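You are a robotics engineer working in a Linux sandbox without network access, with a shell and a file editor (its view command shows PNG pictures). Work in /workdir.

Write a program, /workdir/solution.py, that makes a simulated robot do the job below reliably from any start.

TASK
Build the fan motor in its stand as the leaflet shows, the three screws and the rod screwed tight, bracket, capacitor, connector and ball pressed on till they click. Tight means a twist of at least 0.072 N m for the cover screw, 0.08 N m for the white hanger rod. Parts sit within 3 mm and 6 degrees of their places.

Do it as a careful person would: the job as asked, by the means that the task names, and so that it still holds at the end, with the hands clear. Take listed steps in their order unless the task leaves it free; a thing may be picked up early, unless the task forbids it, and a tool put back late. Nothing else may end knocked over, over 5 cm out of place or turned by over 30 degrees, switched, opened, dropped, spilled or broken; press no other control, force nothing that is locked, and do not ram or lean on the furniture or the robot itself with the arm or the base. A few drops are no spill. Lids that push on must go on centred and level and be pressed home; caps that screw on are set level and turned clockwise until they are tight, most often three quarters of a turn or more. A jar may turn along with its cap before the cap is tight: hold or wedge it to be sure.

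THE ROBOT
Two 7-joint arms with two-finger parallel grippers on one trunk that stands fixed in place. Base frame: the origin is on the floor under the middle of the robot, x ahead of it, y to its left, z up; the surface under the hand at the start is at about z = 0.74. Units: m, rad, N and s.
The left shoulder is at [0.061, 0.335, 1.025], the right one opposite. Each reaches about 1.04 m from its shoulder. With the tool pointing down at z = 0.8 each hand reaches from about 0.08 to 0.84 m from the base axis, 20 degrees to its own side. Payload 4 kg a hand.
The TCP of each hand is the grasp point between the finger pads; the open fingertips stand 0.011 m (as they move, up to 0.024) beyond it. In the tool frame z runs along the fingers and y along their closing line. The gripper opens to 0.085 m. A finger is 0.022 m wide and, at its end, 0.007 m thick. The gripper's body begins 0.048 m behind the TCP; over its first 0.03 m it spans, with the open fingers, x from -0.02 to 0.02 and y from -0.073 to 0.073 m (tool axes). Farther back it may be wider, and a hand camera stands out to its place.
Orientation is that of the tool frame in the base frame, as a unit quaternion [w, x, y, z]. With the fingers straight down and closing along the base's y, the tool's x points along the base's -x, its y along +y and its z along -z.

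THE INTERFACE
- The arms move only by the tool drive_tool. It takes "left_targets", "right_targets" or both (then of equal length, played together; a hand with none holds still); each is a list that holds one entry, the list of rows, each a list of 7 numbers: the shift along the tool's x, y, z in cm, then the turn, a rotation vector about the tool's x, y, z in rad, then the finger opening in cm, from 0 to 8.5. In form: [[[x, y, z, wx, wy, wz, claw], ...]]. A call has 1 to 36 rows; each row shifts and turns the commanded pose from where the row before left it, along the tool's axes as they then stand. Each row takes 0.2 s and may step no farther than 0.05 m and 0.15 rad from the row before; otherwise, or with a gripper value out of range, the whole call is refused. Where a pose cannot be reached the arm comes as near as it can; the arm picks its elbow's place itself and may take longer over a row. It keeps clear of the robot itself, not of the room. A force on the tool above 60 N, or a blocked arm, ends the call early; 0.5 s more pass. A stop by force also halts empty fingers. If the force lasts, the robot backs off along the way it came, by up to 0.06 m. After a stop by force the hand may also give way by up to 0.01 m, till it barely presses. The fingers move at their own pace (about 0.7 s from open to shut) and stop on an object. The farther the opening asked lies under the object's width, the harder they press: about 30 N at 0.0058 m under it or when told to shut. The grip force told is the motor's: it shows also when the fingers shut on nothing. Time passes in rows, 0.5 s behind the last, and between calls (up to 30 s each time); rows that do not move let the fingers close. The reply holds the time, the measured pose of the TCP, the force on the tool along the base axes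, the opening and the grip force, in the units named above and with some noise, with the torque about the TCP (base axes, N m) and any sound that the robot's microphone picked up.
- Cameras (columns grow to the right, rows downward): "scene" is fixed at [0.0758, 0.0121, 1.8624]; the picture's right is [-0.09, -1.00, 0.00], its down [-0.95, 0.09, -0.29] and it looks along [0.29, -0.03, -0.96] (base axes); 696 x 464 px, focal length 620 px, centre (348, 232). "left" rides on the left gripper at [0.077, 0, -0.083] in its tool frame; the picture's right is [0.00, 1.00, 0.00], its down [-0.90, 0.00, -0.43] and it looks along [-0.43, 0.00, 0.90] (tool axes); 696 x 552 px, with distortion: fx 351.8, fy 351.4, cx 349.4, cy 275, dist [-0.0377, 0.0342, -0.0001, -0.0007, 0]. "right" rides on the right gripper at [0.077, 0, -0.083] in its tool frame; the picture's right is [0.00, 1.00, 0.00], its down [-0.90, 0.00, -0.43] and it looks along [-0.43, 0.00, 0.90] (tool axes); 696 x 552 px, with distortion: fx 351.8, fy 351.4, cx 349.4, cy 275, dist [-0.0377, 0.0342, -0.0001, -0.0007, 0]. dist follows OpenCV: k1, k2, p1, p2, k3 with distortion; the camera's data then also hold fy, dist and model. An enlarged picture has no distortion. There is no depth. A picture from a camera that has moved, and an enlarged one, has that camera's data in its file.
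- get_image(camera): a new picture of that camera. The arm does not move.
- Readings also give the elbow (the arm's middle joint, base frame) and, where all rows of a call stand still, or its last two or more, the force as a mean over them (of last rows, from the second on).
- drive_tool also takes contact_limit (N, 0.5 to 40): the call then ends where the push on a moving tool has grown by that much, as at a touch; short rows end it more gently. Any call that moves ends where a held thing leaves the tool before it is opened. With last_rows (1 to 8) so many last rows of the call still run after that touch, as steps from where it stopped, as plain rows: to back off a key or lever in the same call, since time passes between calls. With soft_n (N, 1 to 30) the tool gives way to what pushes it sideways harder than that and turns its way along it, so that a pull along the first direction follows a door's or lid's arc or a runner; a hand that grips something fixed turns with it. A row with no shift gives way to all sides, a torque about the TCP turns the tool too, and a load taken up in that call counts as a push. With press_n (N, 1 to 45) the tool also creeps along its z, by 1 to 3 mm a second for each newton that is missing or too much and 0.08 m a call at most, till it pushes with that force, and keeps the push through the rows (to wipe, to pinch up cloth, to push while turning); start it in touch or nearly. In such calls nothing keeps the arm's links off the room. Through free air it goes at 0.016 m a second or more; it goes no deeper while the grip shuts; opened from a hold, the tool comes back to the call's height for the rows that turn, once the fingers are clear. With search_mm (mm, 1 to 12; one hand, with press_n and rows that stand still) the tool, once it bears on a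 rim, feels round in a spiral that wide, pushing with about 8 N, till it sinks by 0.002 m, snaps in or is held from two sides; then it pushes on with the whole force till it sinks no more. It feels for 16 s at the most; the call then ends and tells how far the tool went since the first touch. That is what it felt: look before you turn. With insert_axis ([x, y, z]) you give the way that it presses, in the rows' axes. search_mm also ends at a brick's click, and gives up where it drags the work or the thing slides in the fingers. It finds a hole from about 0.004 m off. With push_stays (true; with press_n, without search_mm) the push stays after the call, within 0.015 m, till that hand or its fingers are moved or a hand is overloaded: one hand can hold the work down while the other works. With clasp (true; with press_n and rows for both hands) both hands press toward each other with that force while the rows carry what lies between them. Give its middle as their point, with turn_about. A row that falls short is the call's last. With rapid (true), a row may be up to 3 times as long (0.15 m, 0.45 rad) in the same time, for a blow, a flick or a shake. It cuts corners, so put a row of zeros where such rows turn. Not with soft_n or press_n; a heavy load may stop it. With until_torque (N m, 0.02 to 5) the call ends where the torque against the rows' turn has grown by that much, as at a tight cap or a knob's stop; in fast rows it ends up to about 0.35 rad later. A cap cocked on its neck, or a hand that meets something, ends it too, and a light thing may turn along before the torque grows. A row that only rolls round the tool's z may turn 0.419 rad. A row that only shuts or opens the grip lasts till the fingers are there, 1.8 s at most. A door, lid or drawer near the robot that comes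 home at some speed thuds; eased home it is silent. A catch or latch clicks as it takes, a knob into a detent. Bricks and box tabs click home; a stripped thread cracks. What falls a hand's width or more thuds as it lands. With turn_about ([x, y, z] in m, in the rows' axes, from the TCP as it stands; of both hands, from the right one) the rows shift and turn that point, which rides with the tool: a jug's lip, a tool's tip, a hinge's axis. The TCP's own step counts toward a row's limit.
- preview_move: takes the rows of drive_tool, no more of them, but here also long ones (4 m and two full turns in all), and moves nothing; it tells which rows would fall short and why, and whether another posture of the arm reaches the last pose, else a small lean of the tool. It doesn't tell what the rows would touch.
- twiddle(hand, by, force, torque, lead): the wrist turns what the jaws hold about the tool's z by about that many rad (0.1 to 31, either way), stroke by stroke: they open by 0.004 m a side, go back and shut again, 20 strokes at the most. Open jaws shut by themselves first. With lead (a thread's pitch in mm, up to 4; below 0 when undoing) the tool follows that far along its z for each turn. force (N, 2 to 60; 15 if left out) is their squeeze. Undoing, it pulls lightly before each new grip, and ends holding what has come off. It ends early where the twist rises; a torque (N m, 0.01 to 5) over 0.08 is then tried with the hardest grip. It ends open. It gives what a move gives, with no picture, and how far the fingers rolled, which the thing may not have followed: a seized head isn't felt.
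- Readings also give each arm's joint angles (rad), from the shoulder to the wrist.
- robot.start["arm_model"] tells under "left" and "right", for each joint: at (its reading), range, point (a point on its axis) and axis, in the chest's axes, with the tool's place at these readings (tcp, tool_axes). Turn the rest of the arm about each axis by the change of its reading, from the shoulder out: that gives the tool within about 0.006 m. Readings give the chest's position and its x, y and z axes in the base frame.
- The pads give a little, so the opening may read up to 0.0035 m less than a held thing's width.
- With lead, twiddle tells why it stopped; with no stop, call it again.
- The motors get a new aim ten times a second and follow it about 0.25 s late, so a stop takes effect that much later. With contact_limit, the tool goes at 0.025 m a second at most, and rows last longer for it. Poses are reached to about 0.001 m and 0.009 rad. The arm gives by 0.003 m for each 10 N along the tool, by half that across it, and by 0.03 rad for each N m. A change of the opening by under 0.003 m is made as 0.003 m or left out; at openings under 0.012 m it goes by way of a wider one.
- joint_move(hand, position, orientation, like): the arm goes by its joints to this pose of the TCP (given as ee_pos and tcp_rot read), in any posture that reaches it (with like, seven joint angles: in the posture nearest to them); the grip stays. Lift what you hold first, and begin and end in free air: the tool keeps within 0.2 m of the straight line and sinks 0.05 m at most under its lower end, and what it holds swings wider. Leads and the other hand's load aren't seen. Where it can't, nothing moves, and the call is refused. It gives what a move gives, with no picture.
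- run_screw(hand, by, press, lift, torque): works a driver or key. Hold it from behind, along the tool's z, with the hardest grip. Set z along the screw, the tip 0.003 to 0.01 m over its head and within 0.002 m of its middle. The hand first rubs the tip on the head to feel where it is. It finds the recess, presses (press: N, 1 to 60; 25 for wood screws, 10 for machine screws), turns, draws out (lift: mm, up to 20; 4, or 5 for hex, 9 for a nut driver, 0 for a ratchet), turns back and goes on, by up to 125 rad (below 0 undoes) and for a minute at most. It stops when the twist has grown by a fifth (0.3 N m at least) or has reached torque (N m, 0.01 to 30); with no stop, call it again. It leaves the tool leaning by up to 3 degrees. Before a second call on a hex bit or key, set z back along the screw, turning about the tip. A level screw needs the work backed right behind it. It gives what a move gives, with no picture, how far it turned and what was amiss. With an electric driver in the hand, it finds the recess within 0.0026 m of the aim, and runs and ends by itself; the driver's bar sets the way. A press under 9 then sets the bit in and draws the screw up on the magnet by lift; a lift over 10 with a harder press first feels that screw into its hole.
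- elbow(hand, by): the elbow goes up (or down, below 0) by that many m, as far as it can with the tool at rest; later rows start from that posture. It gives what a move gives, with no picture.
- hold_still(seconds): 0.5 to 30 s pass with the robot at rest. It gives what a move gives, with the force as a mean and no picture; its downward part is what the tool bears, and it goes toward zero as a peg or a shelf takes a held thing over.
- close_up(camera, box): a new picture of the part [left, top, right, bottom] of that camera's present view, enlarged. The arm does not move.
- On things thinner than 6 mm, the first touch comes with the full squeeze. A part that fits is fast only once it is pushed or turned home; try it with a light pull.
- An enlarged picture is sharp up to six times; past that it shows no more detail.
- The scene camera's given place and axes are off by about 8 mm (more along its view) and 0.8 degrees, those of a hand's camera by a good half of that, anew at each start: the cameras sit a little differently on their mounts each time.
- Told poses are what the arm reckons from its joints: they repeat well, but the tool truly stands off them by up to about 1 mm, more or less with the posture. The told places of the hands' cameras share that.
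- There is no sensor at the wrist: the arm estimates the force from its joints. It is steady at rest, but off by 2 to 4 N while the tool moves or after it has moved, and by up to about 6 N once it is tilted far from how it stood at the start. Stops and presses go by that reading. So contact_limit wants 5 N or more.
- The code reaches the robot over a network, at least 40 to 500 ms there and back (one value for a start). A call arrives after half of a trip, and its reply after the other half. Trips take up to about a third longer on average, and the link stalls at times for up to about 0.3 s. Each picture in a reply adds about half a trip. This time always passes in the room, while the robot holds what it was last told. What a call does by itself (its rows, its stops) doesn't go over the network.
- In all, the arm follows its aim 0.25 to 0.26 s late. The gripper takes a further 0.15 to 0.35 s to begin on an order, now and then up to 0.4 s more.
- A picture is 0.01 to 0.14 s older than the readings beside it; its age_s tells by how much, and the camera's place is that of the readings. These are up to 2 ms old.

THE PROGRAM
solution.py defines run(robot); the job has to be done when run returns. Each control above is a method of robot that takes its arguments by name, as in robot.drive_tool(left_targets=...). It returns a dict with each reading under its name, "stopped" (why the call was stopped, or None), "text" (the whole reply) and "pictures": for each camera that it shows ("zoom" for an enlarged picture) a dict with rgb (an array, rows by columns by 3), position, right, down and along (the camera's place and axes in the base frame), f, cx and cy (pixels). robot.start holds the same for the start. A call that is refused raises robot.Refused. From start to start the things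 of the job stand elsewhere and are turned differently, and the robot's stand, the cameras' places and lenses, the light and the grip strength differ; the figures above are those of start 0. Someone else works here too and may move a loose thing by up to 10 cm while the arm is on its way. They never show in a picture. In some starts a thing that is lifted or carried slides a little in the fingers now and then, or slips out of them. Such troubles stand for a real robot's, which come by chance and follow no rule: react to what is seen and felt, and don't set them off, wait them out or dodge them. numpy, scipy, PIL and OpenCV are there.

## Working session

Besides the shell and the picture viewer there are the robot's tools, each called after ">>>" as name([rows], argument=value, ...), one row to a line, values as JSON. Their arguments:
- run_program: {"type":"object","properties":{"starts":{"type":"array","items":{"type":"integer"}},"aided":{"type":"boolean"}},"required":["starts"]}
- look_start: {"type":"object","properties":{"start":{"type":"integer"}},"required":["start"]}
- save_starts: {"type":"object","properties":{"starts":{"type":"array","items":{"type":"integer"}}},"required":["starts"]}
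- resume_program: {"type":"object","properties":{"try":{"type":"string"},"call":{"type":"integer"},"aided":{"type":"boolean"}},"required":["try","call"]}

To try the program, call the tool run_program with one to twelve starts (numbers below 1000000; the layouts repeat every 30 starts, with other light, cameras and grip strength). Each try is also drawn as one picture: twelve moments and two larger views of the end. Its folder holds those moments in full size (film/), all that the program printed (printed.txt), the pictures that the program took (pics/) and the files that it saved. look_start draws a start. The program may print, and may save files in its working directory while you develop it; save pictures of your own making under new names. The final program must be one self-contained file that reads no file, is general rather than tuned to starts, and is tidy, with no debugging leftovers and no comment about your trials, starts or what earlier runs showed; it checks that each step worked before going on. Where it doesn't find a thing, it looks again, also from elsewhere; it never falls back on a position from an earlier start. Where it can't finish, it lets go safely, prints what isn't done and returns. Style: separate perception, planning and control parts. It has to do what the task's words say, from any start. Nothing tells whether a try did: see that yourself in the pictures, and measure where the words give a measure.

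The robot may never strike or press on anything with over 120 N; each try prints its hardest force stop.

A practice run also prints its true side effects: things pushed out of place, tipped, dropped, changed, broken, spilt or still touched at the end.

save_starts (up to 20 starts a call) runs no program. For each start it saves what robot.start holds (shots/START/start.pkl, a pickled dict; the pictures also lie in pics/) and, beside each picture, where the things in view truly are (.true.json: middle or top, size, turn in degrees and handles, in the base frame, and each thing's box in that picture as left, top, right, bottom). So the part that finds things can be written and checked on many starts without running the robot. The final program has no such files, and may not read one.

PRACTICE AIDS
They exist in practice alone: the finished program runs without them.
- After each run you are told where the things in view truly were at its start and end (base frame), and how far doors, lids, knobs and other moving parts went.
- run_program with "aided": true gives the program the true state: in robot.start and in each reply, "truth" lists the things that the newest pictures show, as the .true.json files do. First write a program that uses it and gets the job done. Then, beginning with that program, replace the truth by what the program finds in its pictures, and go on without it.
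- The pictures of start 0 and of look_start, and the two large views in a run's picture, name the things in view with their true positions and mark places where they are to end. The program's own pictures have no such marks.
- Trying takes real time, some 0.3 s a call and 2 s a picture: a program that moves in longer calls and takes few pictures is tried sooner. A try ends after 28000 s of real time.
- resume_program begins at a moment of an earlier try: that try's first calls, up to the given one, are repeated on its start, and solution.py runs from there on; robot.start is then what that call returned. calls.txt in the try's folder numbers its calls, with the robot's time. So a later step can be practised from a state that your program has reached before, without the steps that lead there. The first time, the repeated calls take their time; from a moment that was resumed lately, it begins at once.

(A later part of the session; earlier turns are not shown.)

```bash
cd /workdir && cat src/e_planning.py | tail -n +331; cat src/f_control.py
```

```text
        wide, shut = gripper(tool, opening).skin, gripper(tool, width + 2 * MM).skin
        sunk = wide + tool.axis * (finger_length(width) - finger_length(opening))
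        if ground.distance(sunk).min() < 0.4 * MM or room(shut, [thing], MM) < -0.4 * MM:
            return None
        gap = room(np.vstack([wide, shut]), others, 6 * MM)
        if gap > 0.8 * MM:
            gap = room(np.vstack([wide + Z * lift * MM for lift in (0, 5, 12, 24, 45)]), [thing, *others], gap)
        if gap < 0.8 * MM or not hand.arm.reaches(tool, above(tool, thing)):
            return None
        further = sequel(grasp)
        return None if further is None else (further + crowding(gap, 5 * MM), grasp)

    options = [(cost + 0.25 * abs(hand.arm.roll(tool)) + 0.4 * narrow + hand.reluctance(thing.middle) + whim(hand, tool),
                Grasp(hand, tool, width, width + play * MM))
               for cost, tool, width in tool_poses(holds, thing.footing) for hand in hands
               for narrow, play in enumerate((14, 8, 4.5))]
    return cheapest(options, judge)[1]


def plan_drag(hand, thing, scene, ground, whim):
    """For a thing that leaves no room for the fingers: the tool pose with the shut fingertips on its top, and the
    way along which they draw it into the open."""
    others = scene.near(thing.middle, 0.2, but=thing)
    top = np.r_[thing.middle[:2], thing.skin[:, 2].max() + finger_length(0)]

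    def cost_of(way):
        swept = [thing.skin + way * share for share in (0.1, 0.3, 0.6, 1)]
        uneven = abs(ground.distance(swept[-1]).min() - ground.distance(thing.skin).min()) + np.ptp(ground.distance(thing.middle + [0 * Z, way]))
        return 150 * uneven - 100 * sum(min(gap, 3 * gap) for gap in (room(points, others) for points in swept))

    def judge(option):
        tool, way = option
        gap = room(np.vstack([gripper(tool, 0).skin + way * share for share in (0, 0.5, 1)]), others, 6 * MM)
        if gap < MM or not hand.arm.reaches(tool, tool.shifted(way + Z * 0.04)):
            return None
        return crowding(gap, 6 * MM), option

    ways = [(cost_of(way) + 2 * whim(hand, upright(Z, bearing_of(way))), way) for way in 0.035 * unit(ring_points(1, 0, 0.4))]
    tools = [pointing_down(top, hand.arm.azimuth(top) + roll) for roll in np.arange(-90, 91, 30) * DEG]
    plan = cheapest([(cost + 0.25 * abs(hand.arm.roll(tool)), (tool, way)) for cost, way in ways for tool in tools], judge)[1]
    if not plan:
        raise Failure(f'there is no room for the fingers at the {thing.shape.name}')
    return plan


def overhangs(screw, ground):
    """Whether a fallen screw's foot may hang over an edge, where the pads would miss it."""
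    return ground.distance(screw.footing @ [-X * 17 * MM])[0] > 5 * MM


def cost_of_righting(grasp, thing):
    """The cost of standing a fallen thing upright with a grasp, or None if the gripper would meet the ground."""
    tool = thing.pose.inv() @ grasp.tool
    gap, lean = gripper(tool, grasp.width + 8 * MM).skin[:, 2].min(), angle_between(tool.axis, -Z)
    if gap < 1.5 * MM or lean > 58 * DEG:
        return None
    return crowding(gap, 4 * MM) + 3 * lean


def above(tool, thing):
    """The pose from which the fingers go down over a thing, and to which they lift it."""
    return tool.shifted(Z * max(thing.skin[:, 2].max() + 0.035 - tool.p[2], 0.03))


def plan_setting(arm, carried, opening, seat, things, rise, slack, turns, now=None):
    """The best tool pose for putting a part on its seat, given its pose in the tool. The part comes down from
    that rise, and the fingers may be stopped as far above as the slack. The hand's camera is best on the side
    away from the other hand."""
    def judge(tool):
        if not arm.spans(tool):
            return None
        outline = gripper(tool, opening).skin
        gap = room(np.vstack([outline + Z * lift for lift in np.linspace(slack, rise, 4)]), things, 3 * MM)
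        highest = tool.shifted(Z * max(rise, 0.045))
        if gap < -0.3 * MM or not arm.reaches(tool, highest):
            return None
        return crowding(gap + MM, 4 * MM) + 0.5 * crowding(ARM_REACH - length(arm.wrist(highest)), 0.03), tool

    yaws = np.arange(turns or 18) * 2 * np.pi / (turns or 18)
    tools = [seat @ upright((0, 0, 0), yaw) @ carried.inv() for yaw in yaws]
    if now:
        tools = sorted(tools, key=lambda tool: -np.trace(tool.R.T @ now.R))[:1]
    return cheapest([(0.25 * abs(arm.roll(tool)) + 0.4 * (1 - arm.side * tool.R[1, 0]), tool) for tool in tools], judge)


def plan_laying(hand, resting, scene, useful):
    """The tool pose for laying a held part down so that it rests in that way; if it can be, where the part
    will be of use as it then lies."""
    shape, carried, width, _ = hand.load
    options = []
    places = [place for place in scene.free_spots(shape, hand.pose.p)
              if hand.oversees(place) and hand.arm.spans(pointing_down(place + Z * 0.08, 0))]
    for rank, place in enumerate(places[:120:6]):
        for yaw in np.arange(8) * np.pi / 4:
            tool = upright(place, yaw) @ resting @ carried.inv()
            wrist_out = max(-tool.axis @ heading(hand.arm.azimuth(place)), 0)
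            options.append((0.2 * rank + 0.25 * abs(hand.arm.roll(tool)) + wrist_out, tool))

    def judge(tool):
        outline = np.vstack([gripper(tool, width + 8 * MM).skin, tool @ carried @ shape.skin])
        gap = room(np.vstack([outline, outline + Z * 0.03]), scene.things, 0.015)
        if gap < 4 * MM or not hand.arm.reaches(tool, tool.shifted(Z * 0.05)):
            return None
        return crowding(gap, 0.015) + 3 * (not useful(Thing(shape, tool @ carried))), tool

    tool = cheapest(options, judge)[1]
    if tool is None:
        raise Failure(f'there is no room to lay down the {shape.name}')
    return tool


def taking_grips(shape, giving, width):
    """The best grips with which a second hand can take a part from a hand that has that pose in the part's frame:
    cost, tool pose in that frame, and width. It had best close across the fingers of the first, and not face it."""
    fingers, footing = gripper(giving, width + 8 * MM), upright((0, 0, 0), 0 if shape.turns else bearing_of(giving.R[:, 1]))
    grips = [(cost + 3 * abs(grip.R[:, 1] @ giving.R[:, 1]) + 3 * max(-grip.axis @ giving.axis, 0), grip, width)
             for cost, grip, width in tool_poses(WORKING_HOLDS[shape], footing)
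             if angle_between(grip.axis, giving.axis) < 152 * DEG]
    return (grip for grip in sorted(grips, key=lambda grip: grip[0])
            if room(gripper(grip[1], grip[2] + 10 * MM).skin, [fingers], MM) >= 0)


def plan_meeting(giver, taker, scene, fits, whim):
    """The pose in which one hand shows the top of a part to the other, each leaning to its own side; the
    taker's pose in the part's frame, and the width that it takes."""
    shape, giving, things = giver.load.shape, giver.load.pose.inv(), scene.things
    grips = itertools.islice((grip for grip in taking_grips(shape, giving, giver.load.width) if fits(*grip[1:])), 4)

    def judge(option):
        spot, towards, tilt, grip, width = option
        across, down = unit(giving.axis - grip.axis), unit(giving.axis + grip.axis)
        R = turn(heading(towards + np.pi / 2) * tilt) @ pointing_down(spot, towards).R @ [across, np.cross(down, across), down]
        part = Pose(spot - R @ shape.middle, R)
        showing, taking = part @ giving, part @ grip
        giver_way, taker_way = (showing, showing @ Pose(-Z * 0.05)), (taking, *backed_off(taking))
        giver_way, taker_way = ([*way, way[-1].shifted(Z * 0.04)] for way in (giver_way, taker_way))
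        if not (all(map(giver.arm.spans, giver_way)) and all(map(taker.arm.spans, taker_way))):
            return None
        outline = np.vstack([gripper(showing, giver.load.width + 8 * MM).skin, gripper(taking, width + 10 * MM).skin])
        gap = room(outline, things, 0.04)
        if gap < 0.02 or outline[:, 2].min() < scene.bench + 0.04:
            return None
        if not (giver.arm.reaches(*giver_way) and taker.arm.reaches(*taker_way)):
            return None
        rolls = abs(giver.arm.roll(showing)) + abs(taker.arm.roll(taking))
        return crowding(gap, 0.04) + 0.25 * rolls + whim(giver, showing), (showing, grip, width)

    spots_ = [scene.motor.p + [x, y, z] for x in (-0.1, -0.03, 0.04) for y in (-0.3, -0.2, -0.13, 0.13, 0.2)
              for z in (0.04, 0.08, 0.13, 0.18)]
    options = [(cost + 12 * (spot[2] - scene.bench) + 3 * abs(spot[1]) + abs(swerve) + 2 * abs(tilt)
                + 2 * (abs(spot[1] - scene.motor.p[1]) < 0.15),
                (spot, taker.side * np.pi / 2 + swerve, tilt, grip, width))
               for cost, grip, width in grips for spot in spots_ for swerve in (0, -0.4, 0.4) for tilt in (0, -0.17, 0.17)]
    return cheapest(options, judge)[1]


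def backed_off(taking):
    """Two poses from which the taker looks at a part that is shown to it; it goes in from the second."""
    return taking @ Pose([-0.05, 0, -0.06]), taking @ Pose([0, 0, -0.035])


# How fingertips push on a part in the motor: their opening and the height of the part's top, in mm.
PUSHES = {BEARING: (18, 11), STATOR: (0, 104), SPACER: (17.5, 10), UPPER_COVER: (26, 36.6), SCREW: (0, 20),
          COLLAR: (17.5, 18), BRACKET: (25, 3), CAPACITOR: (0, 26), CONNECTOR: (0, 18), ROD: (0, 118), BALL: (20, 22)}


def stirring(radius, centre=0 * Z):
    """Offsets for going once round a small circle."""
    return [centre, *(centre + radius * heading(k * np.pi / 4) for k in range(10)), centre]


def plan_push(hands, step, scene):
    """The hand that sets its fingertips on a seated part, its pose there, its opening and the rise it starts from."""
    opening, top = np.array(PUSHES[step.shape]) * MM
    carried = pointing_down(Z * (top + finger_length(opening)), np.pi / 2).inv()
    rise = depth_of(step) + 6 * MM
    for hand in hands:
        tool = plan_setting(hand.arm, carried, opening, scene.built[step.name].pose, scene.things, rise, MM, 0)[1]
        if tool:
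            return hand, tool, opening, rise
    raise Failure(f'the {step.name} is out of reach')


def plan_squaring(hands, cover):
    """The hand that pinches an ear of the lower cover, and its pose there: with the fingertips just under the joint."""
    places = [(cover @ (heading(angle) * 80.5 * MM + Z * (finger_length(EAR_WIDTH) - 3.5 * MM)), cover.yaw + angle)
              for angle in EAR_ANGLES]
    options = [(2 * rank + 0.25 * abs(hand.arm.roll(tool)) + length(hand.arm.wrist(tool)), (hand, tool))
               for rank, hand in enumerate(hands) for tool in itertools.starmap(pointing_down, places)]
    plan = cheapest(options, lambda plan: (0, plan) if plan[0].arm.reaches(plan[1], plan[1].shifted(Z * 0.035)) else None)[1]
    if not plan:
        raise Failure('the ears of the cover are out of reach')
    return plan


SCREW_PITCH, ROD_PITCH = 0.8 * MM, 1.5 * MM
WRIST_ROLL = 2.8


def plan_screw_strokes(hands, screw, motor):
    """The hand that turns a screw, how far beside its TCP it holds the head, and the bearings between which
    it turns. In long strokes the head is held near the pads' edge, so that they stay clear of the cover's dome."""
    def judge(option):
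        hand, offset, middle = option
        roll = hand.arm.roll(screw_tool(screw, offset, middle, 0))
        first, last = middle + min(np.pi / 2, WRIST_ROLL - roll), middle - min(np.pi / 2, WRIST_ROLL + roll)
        if not hand.arm.reaches(*(screw_tool(screw, offset, b, 0.025) for b in (first, middle, last))):
            return None
        return last - first + np.pi, (hand, offset, first, middle, last)

    outward = bearing_of(screw.p - motor.p)
    plan = cheapest([(0.5 * rank + length(screw.p - hand.arm.shoulder), (hand, offset, middle))
                     for rank, hand in enumerate(hands)
                     for offset, middle in ((-6.5 * MM, outward), (6.5 * MM, outward + np.pi))], judge)[1]
    if not plan:
        raise Failure('the screw is out of reach')
    return plan


def screw_tool(screw, offset, bearing, lift):
    """The tool pose with its fingertips that far above the underside of a seated screw's head."""
    return pointing_down(screw.p - heading(bearing) * offset + Z * (15 * MM + finger_length(9 * MM) + lift), bearing)


def plan_rod_turning(hands, rod, bracket, things):
    """The hand that turns the rod with its pose, and the hand that holds the bracket's end with its pose."""
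    def judge(option):
        turner, holder, tilt, flip = option
        turning = pointing_down(rod.p + Z * 0.108, turner.arm.azimuth(rod.p))
        contact, towards = np.array([0, holder.side * 28, 6]) * MM, holder.side * np.pi / 2
        holding = bracket @ leaning(pointing_down(contact + Z * 16 * MM, towards + flip), towards, tilt, contact)
        waiting = holding @ Pose(-Z * 0.05)
        gap = room(np.vstack([gripper(pose, 56 * MM).skin for pose in (holding, waiting)]), things, 5 * MM)
        if gap < 2 * MM or not turner.arm.reaches(turning.shifted(Z * 0.04)) or not holder.arm.reaches(holding, waiting):
            return None
        return crowding(gap, 5 * MM), (turner, turning, holder, holding)

    plan = cheapest([(4 * length(rod.p - turner.arm.shoulder) + flip / 2 + abs(tilt - 60) * DEG,
                      (turner, holder, tilt * DEG, flip))
                     for turner, holder in (hands, hands[::-1]) for tilt in (60, 50, 70) for flip in (0, np.pi)], judge)[1]
    if not plan:
        raise Failure('the rod is out of reach')
    return plan


# A step of the leaflet. The part is set on its mate, at that offset (mm), and enters at the height of the mouth.
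# It counts as in when it stops within the entry above its seat; from within the drop it slides in by itself.
Step = namedtuple('Step', 'name shape mate offset mouth entry drop finish')


def leaflet_steps():
    screws = [Step(f'screw {k + 1}', SCREW, 'upper cover', (*(EAR_RADIUS / MM * heading(angle))[:2], -4.7), 10.3, 7.5, 7.5,
                   'tighten screw') for k, angle in enumerate(EAR_ANGLES)]
    return [
        Step('lower bearing', BEARING, 'lower cover', (0, 0, -23.5), -16, 6, 6, None),
        Step('rotor ring', RING, 'lower cover', (0, 0, -7), 0, 8, 8, None),
        Step('stator', STATOR, 'lower bearing', (0, 0, 2.5), 23, 2.5, 2.5, None),
        Step('spacer', SPACER, 'stator', (0, 0, 33), 104, 2.5, 50, None),
        Step('upper bearing', BEARING, 'stator', (0, 0, 43), 104, 2.5, 40, None),
        Step('upper cover', UPPER_COVER, 'lower cover', (0, 0, 0), 72, 2.5, 5, 'square'),
        *screws,
        Step('collar', COLLAR, 'stator', (0, 0, 54), 104, 2, 30, None),
        Step('bracket', BRACKET, 'stator', (0, 0, 72), 104, 4, 12, 'snap'),
        Step('capacitor', CAPACITOR, 'bracket', (0, 26, 3), 9, 4, 4, 'snap'),
        Step('connector', CONNECTOR, 'bracket', (0, -26, 3), 9, 4, 4, 'snap'),
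        Step('rod', ROD, 'stator', (0, 0, 87), 104, 12, 12, 'tighten rod'),
        Step('bell', BELL, 'rod', (0, 0, -23), 118, 18, 50, None),
        Step('ball', BALL, 'rod', (0, 0, 100), 118, 6, 6, 'snap'),
    ]


def seat_of(step, scene):
    """Where a part is to end: under the place where it enters its mate, and square with the motor."""
    mate = scene.built[step.mate]
    x, y, z = np.array(step.offset) * MM
    mouth = mate.pose @ np.array([x, y, step.mouth * MM])
    return upright([*mouth[:2], mate.pose.p[2] + z], mate.pose.yaw if mate.shape.turns else scene.motor.yaw)


def depth_of(step):
    """How far a part goes in."""
    return (step.mouth - step.offset[2]) * MM


def rise_of(step):
    """How far above its seat a part waits, and is looked at, before it goes in."""
    return depth_of(step) + 14 * MM


# ======================================================================================
# Control: the arms
# ======================================================================================

ARM_GIVE = 0.5 * MM     # for each newton of a steady push

# A held part: its pose in the tool frame, the width between the pads, and how it can be put down again.
Load = namedtuple('Load', 'shape pose width resting')


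class Link:
    """Passes calls on to the robot and keeps its latest readings."""

    def __init__(self, robot):
        self.robot, self.readings, self.snapped = robot, robot.start, False

    def act(self, control, **arguments):
        try:
            self.readings = getattr(self.robot, control)(**arguments)
        except self.robot.Refused as refusal:
            raise Failure(f'{control} was refused: {refusal}')
        self.snapped |= any('heard' in line and ('snap' in line or 'click' in line)
                            for line in self.readings['text'].splitlines())
        return self.readings


class Hand:
    """One arm with its gripper and camera."""

    def __init__(self, link, name):
        self.link, self.name = link, name
        self.side = 1 if name == 'left' else -1
        start = link.robot.start
        chest = Pose(start['chest position'], orthonormal(np.array(start['chest axes']).T))
        self.arm = Linkage(start['arm_model'][name], chest, self.side)
        self.home = None            # where it waits
        self.bias = np.zeros(3)     # added to told places, so that both hands agree on the motor
        self.camera_error, self.white = Pose(), np.ones(3)
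        self.aim, self.claw, self.load = self.pose, self.opening, None

    def reading(self, what):
        return np.array(self.link.readings[f'{self.name}_{what}'])

    @property
    def pose(self):
        return Pose(self.reading('ee_pos') + self.bias, Rotation.from_quat(np.roll(self.reading('tcp_rot'), -1)).as_matrix())

    @property
    def opening(self):
        return float(self.reading('opening'))

    @property
    def body(self):
        return gripper(self.pose, self.opening)

    @property
    def forearm(self):
        _, elbow, wrist = self.arm.forward(self.reading('joint angles'))[1][1::2]
        return Thing(FOREARM, Pose(elbow, swing(Z, unit(wrist - elbow))))

    @property
    def twisted(self):
        """Whether the wrist has turned over on passing its straight position. It then has little room to move."""
        joints = self.reading('joint angles')
        return joints[5] < 0 and abs(joints[4]) > np.pi / 2

    @property
    def carried(self):
        return Thing(self.load.shape, self.pose @ self.load.pose)

    @property
    def outline(self):
        """Points on the gripper and on what it holds, in the tool frame."""
        points = gripper(Pose(), max(self.opening, self.claw)).skin[::2]
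        return np.vstack([points, self.load.pose @ self.load.shape.skin[::3]]) if self.load else points

    def holds(self, width):
        return -4 * MM < self.opening - width < 2.5 * MM

    def oversees(self, point):
        return self.side * point[1] > 0 or length((point - self.arm.shoulder)[:2]) < 0.68

    def reluctance(self, point):
        """The cost of sending this hand to a point: it keeps to its own side."""
        return 4 * max(0, -self.side * point[1])

    def play(self, poses, rest=0, **options):
        """Runs through poses and openings row by row. Tells whether the robot ended that early."""
        rows, start = [], self.aim
        for goal in [*poses, *[None] * rest]:
            step = Pose()
            if isinstance(goal, Pose):
                step, self.aim = self.aim.inv() @ goal, goal
            elif goal is not None:
                self.claw = goal
            rows.append([*(step.p * 100).tolist(), *turn_vector(step.R).tolist(), min(float(self.claw), FULL_OPENING) * 100])
        for first in range(0, len(rows), 36):
            stop = self.link.act('drive_tool', **{f'{self.name}_targets': [rows[first:first + 36]]}, **options)['stopped']
            if stop:
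                course = unit(self.aim.p - start.p)
                on_line = self.aim.shifted(course * ((self.pose.p - self.aim.p) @ course))
                self.aim = on_line if "row's line" in stop else self.pose
                return True
        return False

    def move(self, goal, step=40 * MM, rest=0, tolerance=8 * MM):
        """A straight move through free air. If the hand misses its aim, it takes its bearings and goes on."""
        if self.follow(goal, step, rest, 3 * MM) or self.follow(goal, step, rest, 8 * MM):
            return
        if length(self.pose.p - goal.p) > tolerance or length(turn_vector(self.pose.R @ goal.R.T)) > 12 * tolerance:
            raise Failure(f'the {self.name} hand cannot reach {goal.p.round(3)}')

    def follow(self, goal, step, rest, tolerance):
        """Goes in legs short enough to keep the elbow up. Rows are relative, so each reading serves to correct
        the idea of where they have put the aim. Tells whether the hand kept to that aim."""
        poses = self.arm.line(self.aim, goal, step)
        long_way = len(poses) > 5
        while poses:
            count = self.arm.leg(self.reading('joint angles'), poses) if long_way else len(poses)
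            leg, poses = poses[:count], poses[count:]
            if self.play(leg, 0 if poses else rest):
                raise Failure(f'the {self.name} hand was stopped: {self.link.readings["stopped"]}')
            miss = self.aim.inv() @ self.pose
            if length(miss.p) > tolerance or length(turn_vector(miss.R)) > 0.1:
                self.aim = self.pose
                return False
            self.aim = self.aim @ Pose(0.4 * miss.p, turn(0.2 * turn_vector(miss.R)))
            if long_way:
                self.raise_elbow()
        return True

    def back_off(self, way):
        self.move(self.aim @ Pose(-Z * way))

    def raise_elbow(self):
        if self.arm.elbow_astray(self.reading('joint angles')):
            self.link.act('elbow', hand=self.name, by=0.3)

    def swing_to(self, goal, like=None):
        """A move by the joints, high above the bench; into the posture with the elbow up, if no other is given."""
        self.link.act('joint_move', hand=self.name, position=(goal.p - self.bias).tolist(),
                      orientation=np.roll(Rotation.from_matrix(goal.R).as_quat(), 1).tolist(),
                      like=(self.arm.posture(goal) if like is None else like).tolist())
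        self.aim = goal if length(self.pose.p - goal.p) < 3 * MM else self.pose

    def untwist(self, place):
        """Goes to a place with room all round. There the wrist straightens, turns back, and bends again."""
        self.swing_to(place, self.reading('joint angles'))
        for joints, bend in (self.reading('joint angles'), -0.15), (self.arm.posture(place), 0.15):
            joints[5] = bend
            self.swing_to(self.arm.forward(joints)[0], joints)
        self.swing_to(place)

    def feel(self, goal, limit=7):
        """Goes towards the goal until the tool touches something. Tells whether it did."""
        return self.play(self.arm.line(self.aim, goal, 4 * MM), contact_limit=limit)

    def push(self, force, offsets=()):
        """Presses straight down with that force for a while, and eases off. Meanwhile the tool may go through
        some offsets from where it stands."""
        way = [self.aim.shifted(offset) for offset in offsets]
        if not self.play(way, 3 if way else 8, press_n=force, insert_axis=(-Z @ self.aim.R).tolist()):
            pressed = self.pose
            self.aim = pressed.shifted(-Z * force * ARM_GIVE)
            self.play([pressed], rest=1)
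        self.aim = self.pose

    def twiddle(self, angle, torque, lead=0.0):
        """Turns what is between the fingers clockwise. Tells whether the twist rose to that torque."""
        reply = self.link.act('twiddle', hand=self.name, by=angle, force=30, torque=torque, lead=lead / MM)
        self.aim, self.claw = self.pose, self.opening
        return 'torque asked' in (reply['stopped'] or '')

    def set_claw(self, opening):
        self.play([opening], rest=1)

    def spread(self):
        """Takes the fingers out of the camera's sight with the next move."""
        self.claw = max(self.claw, 0.06)

    def picture(self, point, radius, others=()):
        """An enlarged picture of what lies within the radius round the point."""
        seen = (self.pose @ CAMERA_ON_TOOL @ self.camera_error).inv() @ point
        lens = self.link.robot.start['pictures'][self.name]
        size = np.array(lens['rgb'].shape[1::-1])
        ray = seen[:2] / seen[2]
        middle = np.array([lens['cx'], lens['cy']]) + lens['f'] * ray * (1 + lens['dist'][0] * ray @ ray)
        half = size * np.clip(radius * lens['f'] * length(seen) / seen[2] ** 2 / size[1], 1 / 12, 1 / 2)
        middle = np.clip(middle, half, size - half)
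        reply = self.link.robot.close_up(camera=self.name, box=np.r_[middle - half, middle + half].tolist())
        picture = dict(reply['pictures']['zoom'])
        picture['position'] = picture['position'] + self.bias
        return View(picture, self.camera_error, self.white, [self.body, *others])
```

```bash
cd /workdir && cat src/g_job.py | head -370
```

```text
# ======================================================================================
# Control: the job
# ======================================================================================

OVERTRAVEL = 8 * MM     # the arm gives, so it has to aim this far past a thing to feel it
MISSING = -3 * MM       # fingertips that get this far below a seated part's top have found no part
CALIBRATION_VIEWS = ((0, 0.28, 10), (0, 0.23, 32), (-1.2, 0.2, 12), (1.2, 0.2, 12),     # roll, distance, slant
                     (-0.7, 0.23, 26), (0.7, 0.23, 26), (0, 0.19, 14))
SEARCH = [0, 0] + [0.6 * MM * heading(k * np.pi / 2) for k in (0, 2, 1, 3)] + [1.3 * MM * heading(k + 0.5) for k in range(6)]


class Job:
    """Builds the motor."""

    def __init__(self, robot):
        self.link, self.scene = Link(robot), Scene()
        self.hands = Hand(self.link, 'left'), Hand(self.link, 'right')
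        self.post_hands(0.0, 0.36)
        self.steps, self.done = leaflet_steps(), []
        self.lost, self.mistaken = [], []       # parts that have gone astray; sightings that were not borne out
        self.setbacks = 0

    def whim(self, hand, tool):
        """A cost by chance for each way to hold a hand. It changes and grows with the setbacks in a step."""
        leanings = np.random.default_rng([self.setbacks, hand.side + 1]).uniform(-1, 1, (3, 3))
        return 0.25 * self.setbacks * (1 + np.sin(2 * np.sum(leanings * tool.R) + 3 * leanings[0, 0]))

    # ---- Getting about ----

    def other(self, hand):
        return self.hands[hand is self.hands[0]]

    def post_hands(self, middle, aside):
        """Gives the hands their places to wait, that far to both sides of a y."""
        for hand in self.hands:
            place = np.array([0.33, middle + aside * hand.side, WAITING_HEIGHT])
            hand.home = pointing_down(place, hand.arm.azimuth(place))
            self.other(hand).arm.neighbour = hand.arm.bones(hand.arm.posture(hand.home))

    def by_nearness(self):
        return sorted(self.hands, key=lambda hand: length(hand.aim.p - self.scene.motor.p))

    def obstacles(self, hand):
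        other = self.other(hand)
        return [*self.scene.things, other.body, other.forearm, *([other.carried] if other.load else [])]

    def travel(self, hand, goal, rest=0):
        if hand.twisted:
            place = np.array([0.33, hand.home.p[1] - 0.2 * hand.side, 1.12])
            with contextlib.suppress(Failure):
                self.rise(hand)
                hand.untwist(pointing_down(place, hand.arm.azimuth(place)))
        for pose in route(hand.arm, hand.aim, goal, hand.outline, self.obstacles(hand), self.scene.bench + BOARD_HEIGHT)[:-1]:
            hand.move(pose, tolerance=20 * MM)
        hand.move(goal, rest=rest)

    def rise(self, hand):
        """Takes a hand up far enough for a move by the joints."""
        hand.move(hand.arm.drawn_in(hand.aim.shifted(Z * max(1.12 - hand.aim.p[2], 0))), tolerance=0.1)

    def park(self, hand):
        """Sends a hand to its place; if no straight way leads there, up and then by the joints."""
        try:
            if length(hand.aim.p - hand.home.p) > 0.01:
                self.travel(hand, hand.home)
        except Failure:
            self.rise(hand)
            hand.swing_to(hand.home)

    def look(self, hand, point, radius=0.06, distance=0.19, slant=12, bearing=None):
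        self.park(self.other(hand))
        bearing = hand.arm.azimuth(point) if bearing is None else bearing
        self.travel(hand, plan_look(hand.arm, hand.outline, self.obstacles(hand), point, distance, slant * DEG, bearing), 2)
        return hand.picture(point, radius)

    def look_twice(self, hand, thing):
        """Two close views of a thing, at different slants."""
        size = thing.shape.size
        hand.spread()
        views = [self.look(hand, thing.middle, max(0.06, 1.2 * size), 0.17 + 1.3 * size, slant) for slant in (12, 32)]
        for view in views:
            view.explain(self.scene.near(thing.middle, 0.1, but=thing))
        return views

    # ---- Finding things ----

    def set_up(self):
        for hand in self.hands[::-1]:
            if self.scene.motor is None:
                hand.swing_to(hand.home)
        self.find_motor(self.hands[0])
        for hand in self.hands:
            self.calibrate(hand)
        self.scene.fixtures = [Thing(LEAFLET, self.scene.motor @ LEAFLET_PLACE)]
        self.note(self.survey([step.shape for step in self.steps] + [STRIP, DRIVER]))

    def find_motor(self, hand):
        for x, y in (0.44, 0.1), (0.36, 0.1), (0.4, -0.1), (0.44, 0.3):
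            spot = np.array([x, y, 1.12])
            self.travel(hand, leaning(pointing_down(spot, 0), np.pi, 0.3, spot), 2)
            stand = find_stand(hand.picture(np.array([x + 0.06, y - 0.02, BENCH_TOP]), 0.22), BENCH_TOP)
            if stand:
                return self.note_motor(upright([*stand.p[:2], BENCH_TOP + RIM_HEIGHT], stand.yaw))
        raise Failure('the stand is not to be seen')

    def note_motor(self, pose):
        self.scene.motor, self.scene.built['lower cover'] = pose, Thing(LOWER_COVER, pose)
        for hand in self.hands:
            hand.arm.wall = pose.p[1] - WALL_DISTANCE
        self.post_hands(pose.p[1], 0.51)

    def calibrate(self, hand):
        """Finds how the hand's camera sits, from four views of the stand that agree and a touch on its plate."""
        motor, sights = self.scene.motor, []
        for roll, distance, slant in CALIBRATION_VIEWS:
            with contextlib.suppress(Failure):
                view = self.look(hand, motor.p, 0.1, distance, slant, hand.arm.azimuth(motor.p) + roll)
                stand = find_stand(view, self.scene.bench, (motor.p, 25 * MM))
                sights += [(view, stand)] if stand else []
            best = min(itertools.combinations(sights, 4), key=lambda some: calibrate(some)[2], default=sights)
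            if len(best) == 4 and calibrate(best)[2] < 0.7 * MM:
                break
        if len(best) < 3:
            raise Failure(f'the {hand.name} camera does not make out the stand')
        plate = calibrate(best)[1] @ np.array([-0.09, 0, PLATE_HEIGHT - RIM_HEIGHT])
        hand.camera_error, seen, _ = calibrate(best, self.feel_height(hand, plate) + RIM_HEIGHT - PLATE_HEIGHT)
        hand.white = white_of(*best[0])
        if hand is self.hands[0]:
            self.note_motor(seen)
        else:
            hand.bias, hand.aim = hand.bias + motor.p - seen.p, hand.aim.shifted(motor.p - seen.p)

    def feel_height(self, hand, point):
        hand.set_claw(0)
        over = pointing_down(point + Z * 0.075, hand.arm.azimuth(point))
        self.travel(hand, over)
        hand.move(over.shifted(-Z * 0.035))
        self.sink(hand, over.shifted(-Z * 0.07))
        height = hand.pose.p[2] - finger_length(0) + 0.3 * MM
        hand.move(over)
        hand.set_claw(0.06)
        return height

    def sink(self, hand, goal):
        """Goes down gently to the goal, or till the tool bears on something. Gives the way that was left."""
        for _ in range(4):
            before = hand.aim.p[2]
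            touched = hand.feel(goal)
            self.check_load(hand)
            if not touched or before - hand.aim.p[2] < 1.2 * MM or hand.aim.p[2] - goal.p[2] < MM:
                break
        return hand.pose.p[2] - goal.p[2]

    def overview(self, hand, point, distance=0.345):
        """A view from high up, in a list; or an empty list where the hand cannot get to."""
        hand.spread()
        with contextlib.suppress(Failure):
            return [self.look(hand, np.r_[point[:2], self.scene.bench + BOARD_HEIGHT], 0.39 * distance, distance, 10)]
        return []

    def hand_for(self, point):
        return self.hands[int(point[1] < self.scene.motor.p[1])]

    def survey(self, shapes, xs=(-0.1, 0.11), ys=(0.19, 0.39)):
        """Looks over the bench on both sides of the stand for things of these shapes."""
        views = [view for hand in self.hands[::-1] for row, y in enumerate(ys) for x in (xs[::-1] if row % 2 else xs)
                 for view in self.overview(hand, self.scene.motor.p + [x, y * hand.side, 0])]
        return self.recognise(views, shapes)

    def recognise(self, views, shapes):
        mistaken = [thing for thing in self.mistaken if thing.shape in shapes]
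        return recognise(views, shapes, self.scene.motor, self.scene.things + mistaken)

    def note(self, things):
        for thing in things:
            (self.scene.fixtures if thing.shape in (STRIP, DRIVER) else self.scene.loose).append(thing)

    def search(self, shape, point=None):
        """Looks for a thing that is missing: first near the point where it was, then everywhere."""
        def nearby():
            hand = self.hand_for(point)
            return self.recognise(self.overview(hand, point, 0.36) + self.overview(hand, point, 0.23), [shape])

        def on_stand():
            hand, motor = self.by_nearness()[0], self.scene.motor
            hand.spread()
            views = [self.look(hand, motor.p, 0.11, 0.29, 16, hand.arm.azimuth(motor.p) + roll) for roll in (-1.3, 1.3)]
            return find_on_stand(views, shape, motor, self.scene.things + self.mistaken)

        everywhere = functools.partial(self.survey, [shape])
        closely = functools.partial(self.survey, [shape], (-0.19, 0, 0.18), (0.07, 0.27, 0.47))
        if point is None:
            looks = closely, on_stand, everywhere
        elif self.scene.over_stand(point):
            looks = on_stand, nearby, everywhere, closely
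        else:
            looks = nearby, everywhere, on_stand, closely
        for look in looks:
            found = look()
            if found:
                return self.note(found)
        self.mistaken.clear()

    def examine(self, hand, thing):
        """Measures a loose thing from close by. Gives it anew, with the ground that it rests on."""
        views, shape, bench = self.look_twice(hand, thing), thing.shape, self.scene.bench
        self.scene.loose.remove(thing)
        if self.scene.over_stand(thing.middle):
            seen, least, ground = perched(shape, thing.pose, views), FAIR_QUALITY, Level(bench + PLATE_HEIGHT)
        else:
            seen = measure(thing, views, bench, self.scene.things)
            least, ground = LEAST_QUALITY, seen and Ground(views[0], seen.middle, bench)
        if seen is None or seen.quality < least:
            self.search(shape, thing.middle)
            self.mistaken.append(thing)
            raise Failure(f'the {shape.name} was not where it had been seen')
        seen = right_way_up(seen, views[0])
        if shape is UPPER_COVER:
            seen = Thing(shape, first_ear_ahead(seen.pose), seen.quality)
        self.scene.loose.append(seen)
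        return seen, ground

    # ---- Taking things ----

    def fetch(self, step):
        """Gets the step's part into a hand that can put it in. Gives that hand."""
        for turn_ in range(5):
            thing = self.choose_part(step.shape)
            hand = self.hand_for(thing.middle)
            thing, ground = self.examine(hand, thing)
            awkward = thing.stance != UPRIGHT and turn_ == 0 and self.setbacks % 3 == 2
            grasp, purpose = self.choose_grasp(self.hands, thing, ground, step, awkward)
            if grasp and grasp.hand is not hand:
                hand = grasp.hand
                thing, ground = self.examine(hand, thing)
                grasp, purpose = self.choose_grasp([hand], thing, ground, step, awkward)
            if not grasp:
                self.drag(hand, thing, ground)
                continue
            self.pick(grasp, thing)
            if purpose == 'work':
                return hand
            if purpose == 'pass':
                return self.pass_over(hand, step)
            self.lay_down(hand, step, purpose == 'right')
        raise Failure(f'the {step.shape.name} offers no hold')

    def choose_part(self, shape):
        """The loose part of that shape that is easiest to take."""
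        if not any(thing.shape is shape for thing in self.scene.loose):
            strips = (thing.middle for thing in self.scene.fixtures if thing.shape is STRIP and shape is SCREW)
            self.search(shape, next(strips, None))
        things = [thing for thing in self.scene.loose if thing.shape is shape]
        if not things:
            raise Failure(f'no {shape.name} is to be found')
        things.sort(key=lambda thing: thing.pose.tilt - 20 * room(thing.skin, self.scene.near(thing.middle, 0.05, but=thing)))
        return things[self.setbacks // 3 % len(things)]

    def useful_grasp(self, hands, thing, ground, step):
        """A grasp with which to put the thing in, to pass it to the other hand or to right it; with that purpose."""
        def working(grasp):
            cost, tool = self.setting(grasp.hand, step, grasp.tool.inv() @ thing.pose, grasp.width, step.entry)
            return cost if tool else None

        def passing(grasp):
            grips = taking_grips(thing.shape, thing.pose.inv() @ grasp.tool, grasp.width)
            return next((cost for cost, _, _ in grips), None)

        if thing.stance == UPRIGHT:
            purpose, sequel = 'work', working
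        elif thing.stance == FALLEN and thing.shape is not SCREW:
            purpose, sequel = 'right', functools.partial(cost_of_righting, thing=thing)
        elif thing.shape is SCREW and overhangs(thing, ground):
            return None
        else:
            purpose, sequel = 'pass', passing
            _, grip, width = min(tool_poses(WORKING_HOLDS[thing.shape], Pose()), key=lambda option: option[0])
            hands = [hand for hand in hands if self.setting(self.other(hand), step, grip.inv(), width, step.entry)[1]]
        holds = USEFUL_HOLDS[thing.stance][thing.shape]
        grasp = plan_grasp(hands, thing, holds, self.scene, ground, sequel, self.whim)
        return grasp and (grasp, purpose)

    def choose_grasp(self, hands, thing, ground, step, awkward):
        """A useful grasp; or, if there is none or the thing has proved to lie awkwardly, one with which to shift it."""
        choice = not awkward and self.useful_grasp(hands, thing, ground, step)
        if choice:
            return choice
        holds = SHIFTING_HOLDS.get((thing.shape, thing.stance), []) + USEFUL_HOLDS[thing.stance][thing.shape]
        return plan_grasp(hands, thing, holds, self.scene, ground, lambda _: 0, self.whim), 'shift'

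    def drag(self, hand, thing, ground):
        """Draws a thing out from between its neighbours, under the fingertips."""
        tool, way = plan_drag(hand, thing, self.scene, ground, self.whim)
        hand.set_claw(0)
        self.travel(hand, tool.shifted(Z * 0.035))
        self.sink(hand, tool.shifted(-Z * OVERTRAVEL))
        hand.push(5, np.linspace(0 * Z, way, 13))
        hand.move(hand.aim.shifted(Z * 0.035))
        self.scene.loose.remove(thing)
        self.scene.loose.append(Thing(thing.shape, thing.pose.shifted(way / 2)))

    def pick(self, grasp, thing):
        hand, tool, width, opening = grasp
        over = above(tool, thing)
        hand.set_claw(opening)
        self.travel(hand, over, 2)
        view = hand.picture(thing.middle, max(0.05, 1.2 * thing.shape.size))
        view.explain(self.scene.near(thing.middle, 0.1, but=thing))
        seen = fit(thing.shape, thing.pose, [view], 1.5 * MM, LEVEL)
        if view.edge_score(thing.shape, seen)[0] < 0.15 or length(seen.p - thing.pose.p) > 3 * MM:
            raise Failure(f'the {thing.shape.name} has moved')
        to_the_floor = tool.p[2] - finger_length(width) - thing.skin[:, 2].min() < 1.2 * MM
        beyond = 3 * MM * to_the_floor
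        if self.sink(hand, tool.shifted(-Z * beyond)) > beyond + 2.5 * MM:
            hand.move(over)
            raise Failure(f'the fingers met something at the {thing.shape.name}')
        hand.set_claw(0)
        if not hand.holds(width):
            hand.set_claw(opening)
            hand.move(over)
            raise Failure(f'the fingers missed the {thing.shape.name}')
        slip = (hand.pose.inv() @ tool.p) * [1, 0, not to_the_floor]
        hand.load = Load(thing.shape, (tool.inv() @ thing.pose).shifted(slip), width, thing.footing.inv() @ thing.pose)
        self.scene.loose.remove(thing)
        hand.move(over, 15 * MM)
        self.check_load(hand)

    def check_load(self, hand):
        if hand.load and not hand.holds(hand.load.width):
            raise Failure(f'the {hand.load.shape.name} has slipped from the fingers')

    def regard(self, hand):
        """Finds how the held part sits in the fingers, with the other hand's camera looking on from the side.
        Gives the view of the holding hand."""
        part, watcher, views = hand.carried, self.other(hand), []
        radius = max(0.045, 1.15 * part.shape.size)
        watcher.spread()
        with contextlib.suppress(Failure):
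            beside = plan_side_look(watcher.arm, watcher.outline, self.obstacles(watcher), part, hand.body, hand.arm)
            self.travel(watcher, beside, 2)
            views.append(watcher.picture(part.middle, radius, [hand.body]))
        self.park(watcher)
        views.insert(0, hand.picture(part.pose.p, radius))
        self.check_load(hand)
        hand.load = hand.load._replace(pose=hand.pose.inv() @ held_pose(hand.carried, hand.pose, views))
        return views[0]

    def pass_over(self, giver, step):
        """Hands a part that is held by its foot to the other hand, which takes it by its top."""
        taker, shape = self.other(giver), step.shape
        meeting = plan_meeting(giver, taker, self.scene,
                               lambda grip, width: self.setting(taker, step, grip.inv(), width, step.entry)[1], self.whim)
        if not meeting:
            raise Failure(f'the hands cannot meet to pass the {shape.name}')
        showing, grip, width = meeting
        self.travel(giver, showing, 2)
        taker.spread()
        views = []
        for pose in backed_off(giver.carried.pose @ grip):
            (taker.move if views else functools.partial(self.travel, taker))(pose, rest=2)
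            views.append(taker.picture(giver.carried.middle, 0.055, [giver.body]))
        seen = spot(shape, giver.carried.pose, views, 4.5 * MM, swings(giver.pose.R[:, 1]))
        self.check_load(giver)
        if seen.quality < LEAST_QUALITY:
            raise Failure(f'the {taker.name} camera does not make out the {shape.name}')
        taking = seen.pose @ grip
        taker.set_claw(width + 9 * MM)
        taker.move(taking @ Pose(-Z * 0.015))
```

```bash
cd /workdir && cat src/g_job.py | tail -n +371
```

```text
        taker.feel(taking)
        slip = (taker.pose.inv() @ taking.p) * [1, 0, 1]
        taker.set_claw(0)
        if not taker.holds(width) or slip[2] > 2.5 * MM:
            taker.set_claw(width + 9 * MM)
            taker.back_off(0.05)
            raise Failure(f'the {taker.name} hand missed the {shape.name}')
        giver.set_claw(giver.load.width + 8 * MM)
        giver.load, taker.load = None, Load(shape, grip.inv().shifted(slip), width, Pose())
        giver.back_off(0.05)
        self.park(giver)
        return taker

    def lay_down(self, hand, step, righted=False):
        """Puts the held part down, upright or as it lay, where it can be taken up again in a better way."""
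        self.park(self.other(hand))
        resting = Pose() if righted else hand.load.resting
        boards = Level(self.scene.bench + BOARD_HEIGHT)
        tool = plan_laying(hand, resting, self.scene, lambda thing: self.useful_grasp(self.hands, thing, boards, step))
        self.travel(hand, tool.shifted(Z * 0.03))
        self.sink(hand, tool.shifted(-Z * 12 * MM))
        self.scene.loose.append(hand.carried)
        self.let_go(hand)

    def let_go(self, hand):
        thing, width = hand.carried, hand.load.width
        hand.load = None
        hand.set_claw(width + 8 * MM)
        hand.move(above(hand.aim, thing), 15 * MM)

    # ---- Putting things in ----

    def setting(self, hand, step, carried, width, slack, now=None):
        return plan_setting(hand.arm, carried, width + 8 * MM, seat_of(step, self.scene), self.scene.things,
                            rise_of(step), slack * MM, 1 if step.shape is UPPER_COVER else step.shape.turns, now)

    def aligned(self, hand, step, now):
        """The tool pose with the held part on its seat."""
        for slack in step.entry, step.drop:
            tool = self.setting(hand, step, hand.load.pose, hand.load.width, slack, now)[1]
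            if tool:
                return tool
        raise Failure(f'the {step.name} cannot be put in as it is held')

    def put_in(self, hand, step):
        """Lowers the held part onto its seat; where it does not enter, looks again and tries beside.
        Gives how far above its seat it has stopped."""
        rise, tool = rise_of(step), None
        for offset in SEARCH:
            tool = self.aligned(hand, step, tool)
            if length(tool.shifted(Z * rise).p - hand.aim.p) > 2 * MM:
                self.travel(hand, tool.shifted(Z * rise), 2)
            view = self.regard(hand)
            view.hands = [*view.hands, hand.carried]
            self.remeasure(step.mate, [view], np.array([*step.offset[:2], step.mouth]) * MM, 0.6 * step.shape.size + 6 * MM)
            tool = self.aligned(hand, step, tool)
            hand.move(tool.shifted(offset + Z * (depth_of(step) + 8 * MM)))
            height = self.lower(hand, step, tool.shifted(offset - Z * OVERTRAVEL))
            if height < step.drop * MM:
                return height
            hand.move(hand.aim.shifted(Z * (rise - height)), rest=2)
        raise Failure(f'the {step.name} does not go in')

    def lower(self, hand, step, goal):
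        """Lowers the held part, and wriggles it where it has entered but sticks. The collar may have to draw
        the shaft to the middle of the upper cover. Gives the height above the seat."""
        self.sink(hand, goal)
        for stir in 1.5 * MM, 2.5 * MM:
            height = self.height_over_seat(hand, step)
            if step.entry * MM < height < depth_of(step) - 3 * MM:
                centre = self.scene.built['upper cover'] if step.shape is COLLAR and height < 6 * MM else hand.carried
                hand.push(8, stirring(stir, (centre.pose.p - hand.carried.pose.p) * [1, 1, 0]))
                self.check_load(hand)
        return self.height_over_seat(hand, step)

    def height_over_seat(self, hand, step):
        return hand.carried.pose.p[2] - seat_of(step, self.scene).p[2]

    def remeasure(self, name, views, mouth=None, radius=0.0, sweep=6 * DEG):
        """Fits a part of the motor anew, and last by its edges round the mouth that another part is to enter."""
        thing = self.scene.built[name]
        for view in views:
            view.explain(self.scene.near(thing.middle, 0.1, but=thing))
        if thing.shape in (UPPER_COVER, BRACKET):
            pose = fit(thing.shape, turned_round(thing, views, sweep), views, MM, BUILT_IN)
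        else:
            pose = fit(thing.shape, thing.pose, views, 1.5 * MM, BUILT_IN)
        if radius:
            pose = fit(thing.shape.detail(mouth, radius), pose, views, 0.8 * MM, (0.3 * MM, 0.3 * MM) + BUILT_IN[2:5] + (1e-4,))
        self.scene.built[name] = Thing(thing.shape, pose)

    def press(self, hand, forces):
        """Pushes down, harder and harder, till something snaps or slides."""
        start = hand.pose.p[2]
        for force in forces:
            if not self.link.snapped and start - hand.pose.p[2] < 5 * MM:
                hand.push(force)

    def gauge(self, step, then=None, within=np.inf):
        """Feels with the fingertips how far a part stands above its seat; if asked, after doing something to it,
        provided it is there and within that height."""
        hand, tool, opening, rise = plan_push(self.by_nearness(), step, self.scene)
        self.park(self.other(hand))
        hand.set_claw(opening)
        self.travel(hand, tool.shifted(Z * rise))
        height = self.sink(hand, tool.shifted(-Z * OVERTRAVEL)) - OVERTRAVEL
        if then and MISSING < height < within:
            then(hand)
            hand.move(hand.aim.shifted(Z * 3 * MM))
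            height = self.sink(hand, tool.shifted(-Z * OVERTRAVEL)) - OVERTRAVEL
        hand.move(tool.shifted(Z * rise))
        return height

    def inspect(self, step):
        """Makes sure that a part is on its seat: by sight, and by touch where a doubt remains."""
        sure = self.scene.built[step.name].quality > 0
        views = self.look_twice(self.by_nearness()[0], self.scene.built[step.name])
        self.remeasure(step.name, views, sweep=60 * DEG)
        seated = looks_seated(self.scene.built[step.name], views)
        if step.shape in PUSHES and not (sure and seated):
            height = self.gauge(step, lambda hand: hand.push(10, stirring(MM)))
            if abs(height) > 2.2 * MM:
                self.unbuild(step, height)
        elif not seated:
            self.unbuild(step, 0.0)

    def square_cover(self, step):
        """Where the upper cover sits turned, pinches one of its ears together with the ear beneath it."""
        for allowed in 0.4 * DEG, DEG, 1.3 * DEG:
            self.inspect(step)
            twist = abs(wrap(self.scene.built[step.name].pose.yaw - self.scene.built[step.mate].pose.yaw, EAR_ANGLES[1]))
            if twist < allowed:
                return
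            if twist > 14 * DEG:
                break
            hand, tool = plan_squaring(self.by_nearness(), self.scene.built[step.mate].pose)
            self.park(self.other(hand))
            opening = EAR_WIDTH + 2 * twist * EAR_RADIUS + 14 * MM
            hand.set_claw(opening)
            self.travel(hand, tool.shifted(Z * 0.035))
            if self.sink(hand, tool) < 1.5 * MM:
                hand.set_claw(0)
                hand.set_claw(opening)
            hand.move(tool.shifted(Z * 0.035))
        self.unbuild(step, 0.0)

    def unbuild(self, step, height):
        """Takes note that a part is not on its seat after all, but at that height or missing."""
        thing = Thing(step.shape, self.scene.built.pop(step.name).pose.shifted(Z * height))
        (self.scene.loose if height > MISSING else self.lost).append(thing)
        raise Failure(f'the {step.name} is not on its seat')

    def snap_home(self, step):
        if not self.link.snapped:
            height = self.gauge(step, lambda hand: self.press(hand, (22, 32, 42)), step.entry * MM)
            if not (self.link.snapped or MISSING < height < MM):
                self.unbuild(step, height)

    # ---- Screwing ----

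    def tighten_screw(self, step):
        """Turns a screw till the pads slip round its head, which takes more twist than is asked for."""
        screw, height = self.scene.built[step.name].pose, self.gauge(step)
        if not MISSING < height < step.entry * MM:
            self.unbuild(step, height)
        hand, offset, first, middle, last = plan_screw_strokes(self.by_nearness(), screw, self.scene.motor)
        self.park(self.other(hand))
        hand.set_claw(16 * MM)
        look = functools.partial(self.look, hand, screw.p + Z * 0.02, 0.03, 0.16, 8, middle)
        for turns in [max(height + MM, 0) / SCREW_PITCH + 0.2] + [0.9] * 5:
            self.wind_screw(hand, functools.partial(screw_tool, screw, offset), first, last, turns)
            before = look()
            before.explain([self.scene.built[step.mate]])
            screw = screw_head(screw, before)
            held = self.nip_screw(hand, functools.partial(screw_tool, screw, 0.6 * offset), middle)
            if held and likeness(screw, before, look()) > 0.9 and self.gauge(step) < 1.2 * MM:
                return
            hand.set_claw(16 * MM)
        height = self.gauge(step)
        if not MISSING < height < 3 * MM:
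            self.unbuild(step, height)
        raise Failure(f'the {step.name} does not come tight')

    def wind_screw(self, hand, tool_at, first, last, turns):
        """Runs a screw down in long strokes, till the turns are made or the head slips from the pads."""
        forth = [tool_at(bearing, 0.3 * MM) for bearing in np.linspace(first, last, 11)]
        back = [tool_at(bearing, 3 * MM) for bearing in np.linspace(last, first, 9)]
        self.travel(hand, tool_at(first, 0.02))
        self.sink(hand, back[-1])
        for stroke in range(int(turns * 2 * np.pi / (first - last)) + 1):
            if hand.play([*back[:9 * (stroke > 0)], forth[0], 0.0, *forth[1:], 16 * MM], rapid=True):
                hand.set_claw(16 * MM)
                break
            hand.raise_elbow()
        hand.move(hand.aim.shifted(Z * 0.015))

    def nip_screw(self, hand, tool_at, middle):
        """An eighth of a turn with a deep grip. Tells whether the pads kept hold of the head."""
        stroke = [tool_at(middle + angle, -0.5 * MM) for angle in np.linspace(0.4, -0.4, 9)]
        self.travel(hand, stroke[0].shifted(Z * 0.015))
        self.sink(hand, stroke[0])
        hand.play([0.0, *stroke[1:]])
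        held = hand.opening > 7.8 * MM
        hand.set_claw(16 * MM)
        hand.move(hand.aim.shifted(Z * 0.015))
        return held

    def tighten_rod(self, step):
        rod, bracket = (self.scene.built[name].pose for name in (step.name, 'bracket'))
        tight = False
        for _ in range(4):
            height = self.gauge(step)
            if not MISSING < height < step.entry * MM:
                self.unbuild(step, height)
            if tight and height < 1.5 * MM:
                return
            turner, turning, holder, holding = plan_rod_turning(self.hands, rod, upright(bracket.p, self.scene.motor.yaw),
                                                                self.scene.things)
            self.park(turner)
            holder.set_claw(56 * MM)
            self.travel(holder, holding @ Pose(-Z * 0.05))
            holder.feel(holding, 10)
            holder.set_claw(0)
            tight = self.turn_rod(turner, turning, height)
            self.park(turner)
            holder.set_claw(56 * MM)
            holder.move(holding @ Pose(-Z * 0.05))
        raise Failure('the rod does not come tight')

    def turn_rod(self, hand, turning, height):
        """Runs the rod nearly down in long strokes, and then turns it till the twist rises. Tells whether it did."""
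        rolls = [turning @ upright((0, 0, 0), roll) for roll in np.linspace(-2.5, 2.5, 13)]
        advance = ROD_PITCH * 5 / (2 * np.pi)
        hand.set_claw(32 * MM)
        self.travel(hand, rolls[0].shifted(Z * 0.05))
        self.sink(hand, rolls[0])
        strokes = int((height - 0.6 * MM) / advance)
        for stroke in range(strokes):
            forth = [pose.shifted(-Z * advance * (stroke + k / 12)) for k, pose in enumerate(rolls)]
            back = [pose.shifted(-Z * advance * (stroke + 1)) for pose in rolls[::-1]]
            if hand.play([0.0, *forth[1:], 32 * MM, *back[1:7 if stroke == strokes - 1 else 13]], rapid=True):
                break
        tight = any(hand.twiddle(6.0, 0.15, ROD_PITCH) for _ in range(3))
        hand.set_claw(32 * MM)
        hand.move(hand.aim.shifted(Z * 0.06))
        return tight

    # ---- The steps ----

    def place(self, step):
        hand = self.fetch(step)
        self.link.snapped = False
        height = self.put_in(hand, step)
        if step.finish == 'snap':
            self.press(hand, (20, 30))
        self.scene.built[step.name] = Thing(step.shape, seat_of(step, self.scene), float(height < step.entry * MM))
        self.let_go(hand)

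    def recover(self, step):
        """Gets both hands free after something has failed, and finds what has been lost. A part that has
        slipped right over its seat may have fallen into place."""
        if any(hand.load for hand in self.hands):
            self.link.act('hold_still', seconds=1.5)
        for hand in self.hands:
            dropped = hand.load and not hand.holds(hand.load.width) and hand.carried
            if dropped:
                hand.load, seat = None, seat_of(step, self.scene)
                if length((dropped.pose.p - seat.p)[:2]) < 5 * MM:
                    self.scene.built[step.name] = Thing(step.shape, seat, 0)
                else:
                    self.lost.append(dropped)
            if not hand.load and hand.opening > hand.claw + 2 * MM:
                hand.set_claw(hand.opening + 8 * MM)
            if dropped:
                hand.back_off(0.04)
        for hand in self.hands:
            if hand.load:
                self.lay_down(hand, step)
        while self.lost:
            thing = self.lost.pop()
            self.search(thing.shape, thing.middle)

    def work(self, step):
        finish = {'snap': self.snap_home, 'square': self.square_cover,
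                  'tighten screw': self.tighten_screw, 'tighten rod': self.tighten_rod}
        self.recover(step)
        if step.name == 'screw 1' and self.setbacks % 3 == 2:
            self.square_cover(self.done[-1])
        if step.name not in self.scene.built:
            self.place(step)
        if step.finish:
            finish[step.finish](step)
        if step.shape not in (SCREW, UPPER_COVER):
            self.inspect(step)

    def persist(self, name, action, most):
        """Tries an action till it works out."""
        for setbacks in range(most):
            self.setbacks = setbacks
            try:
                return action()
            except (Failure, ValueError, IndexError, cv2.error) as failure:
                print(f'{name}: {failure}')
        raise Failure(f'giving up at the {name}')

    def build(self):
        self.persist('first look', self.set_up, 3)
        for step in self.steps:
            self.link.snapped = False
            self.persist(step.name, functools.partial(self.work, step), 16)
            self.done.append(step)

    def withdraw(self):
        """Sets down what is still held, and takes both hands clear."""
        for hand in self.hands:
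            with contextlib.suppress(Failure):
                if hand.load:
                    self.sink(hand, hand.aim.shifted(Z * (self.scene.bench - hand.carried.skin[:, 2].min())))
                    self.let_go(hand)
            with contextlib.suppress(Failure):
                self.park(hand)


def run(robot):
    job = Job(robot)
    try:
        job.build()
    except Failure as failure:
        print(f'{failure}; not done: {", ".join(step.name for step in job.steps if step not in job.done)}')
    job.withdraw()
```

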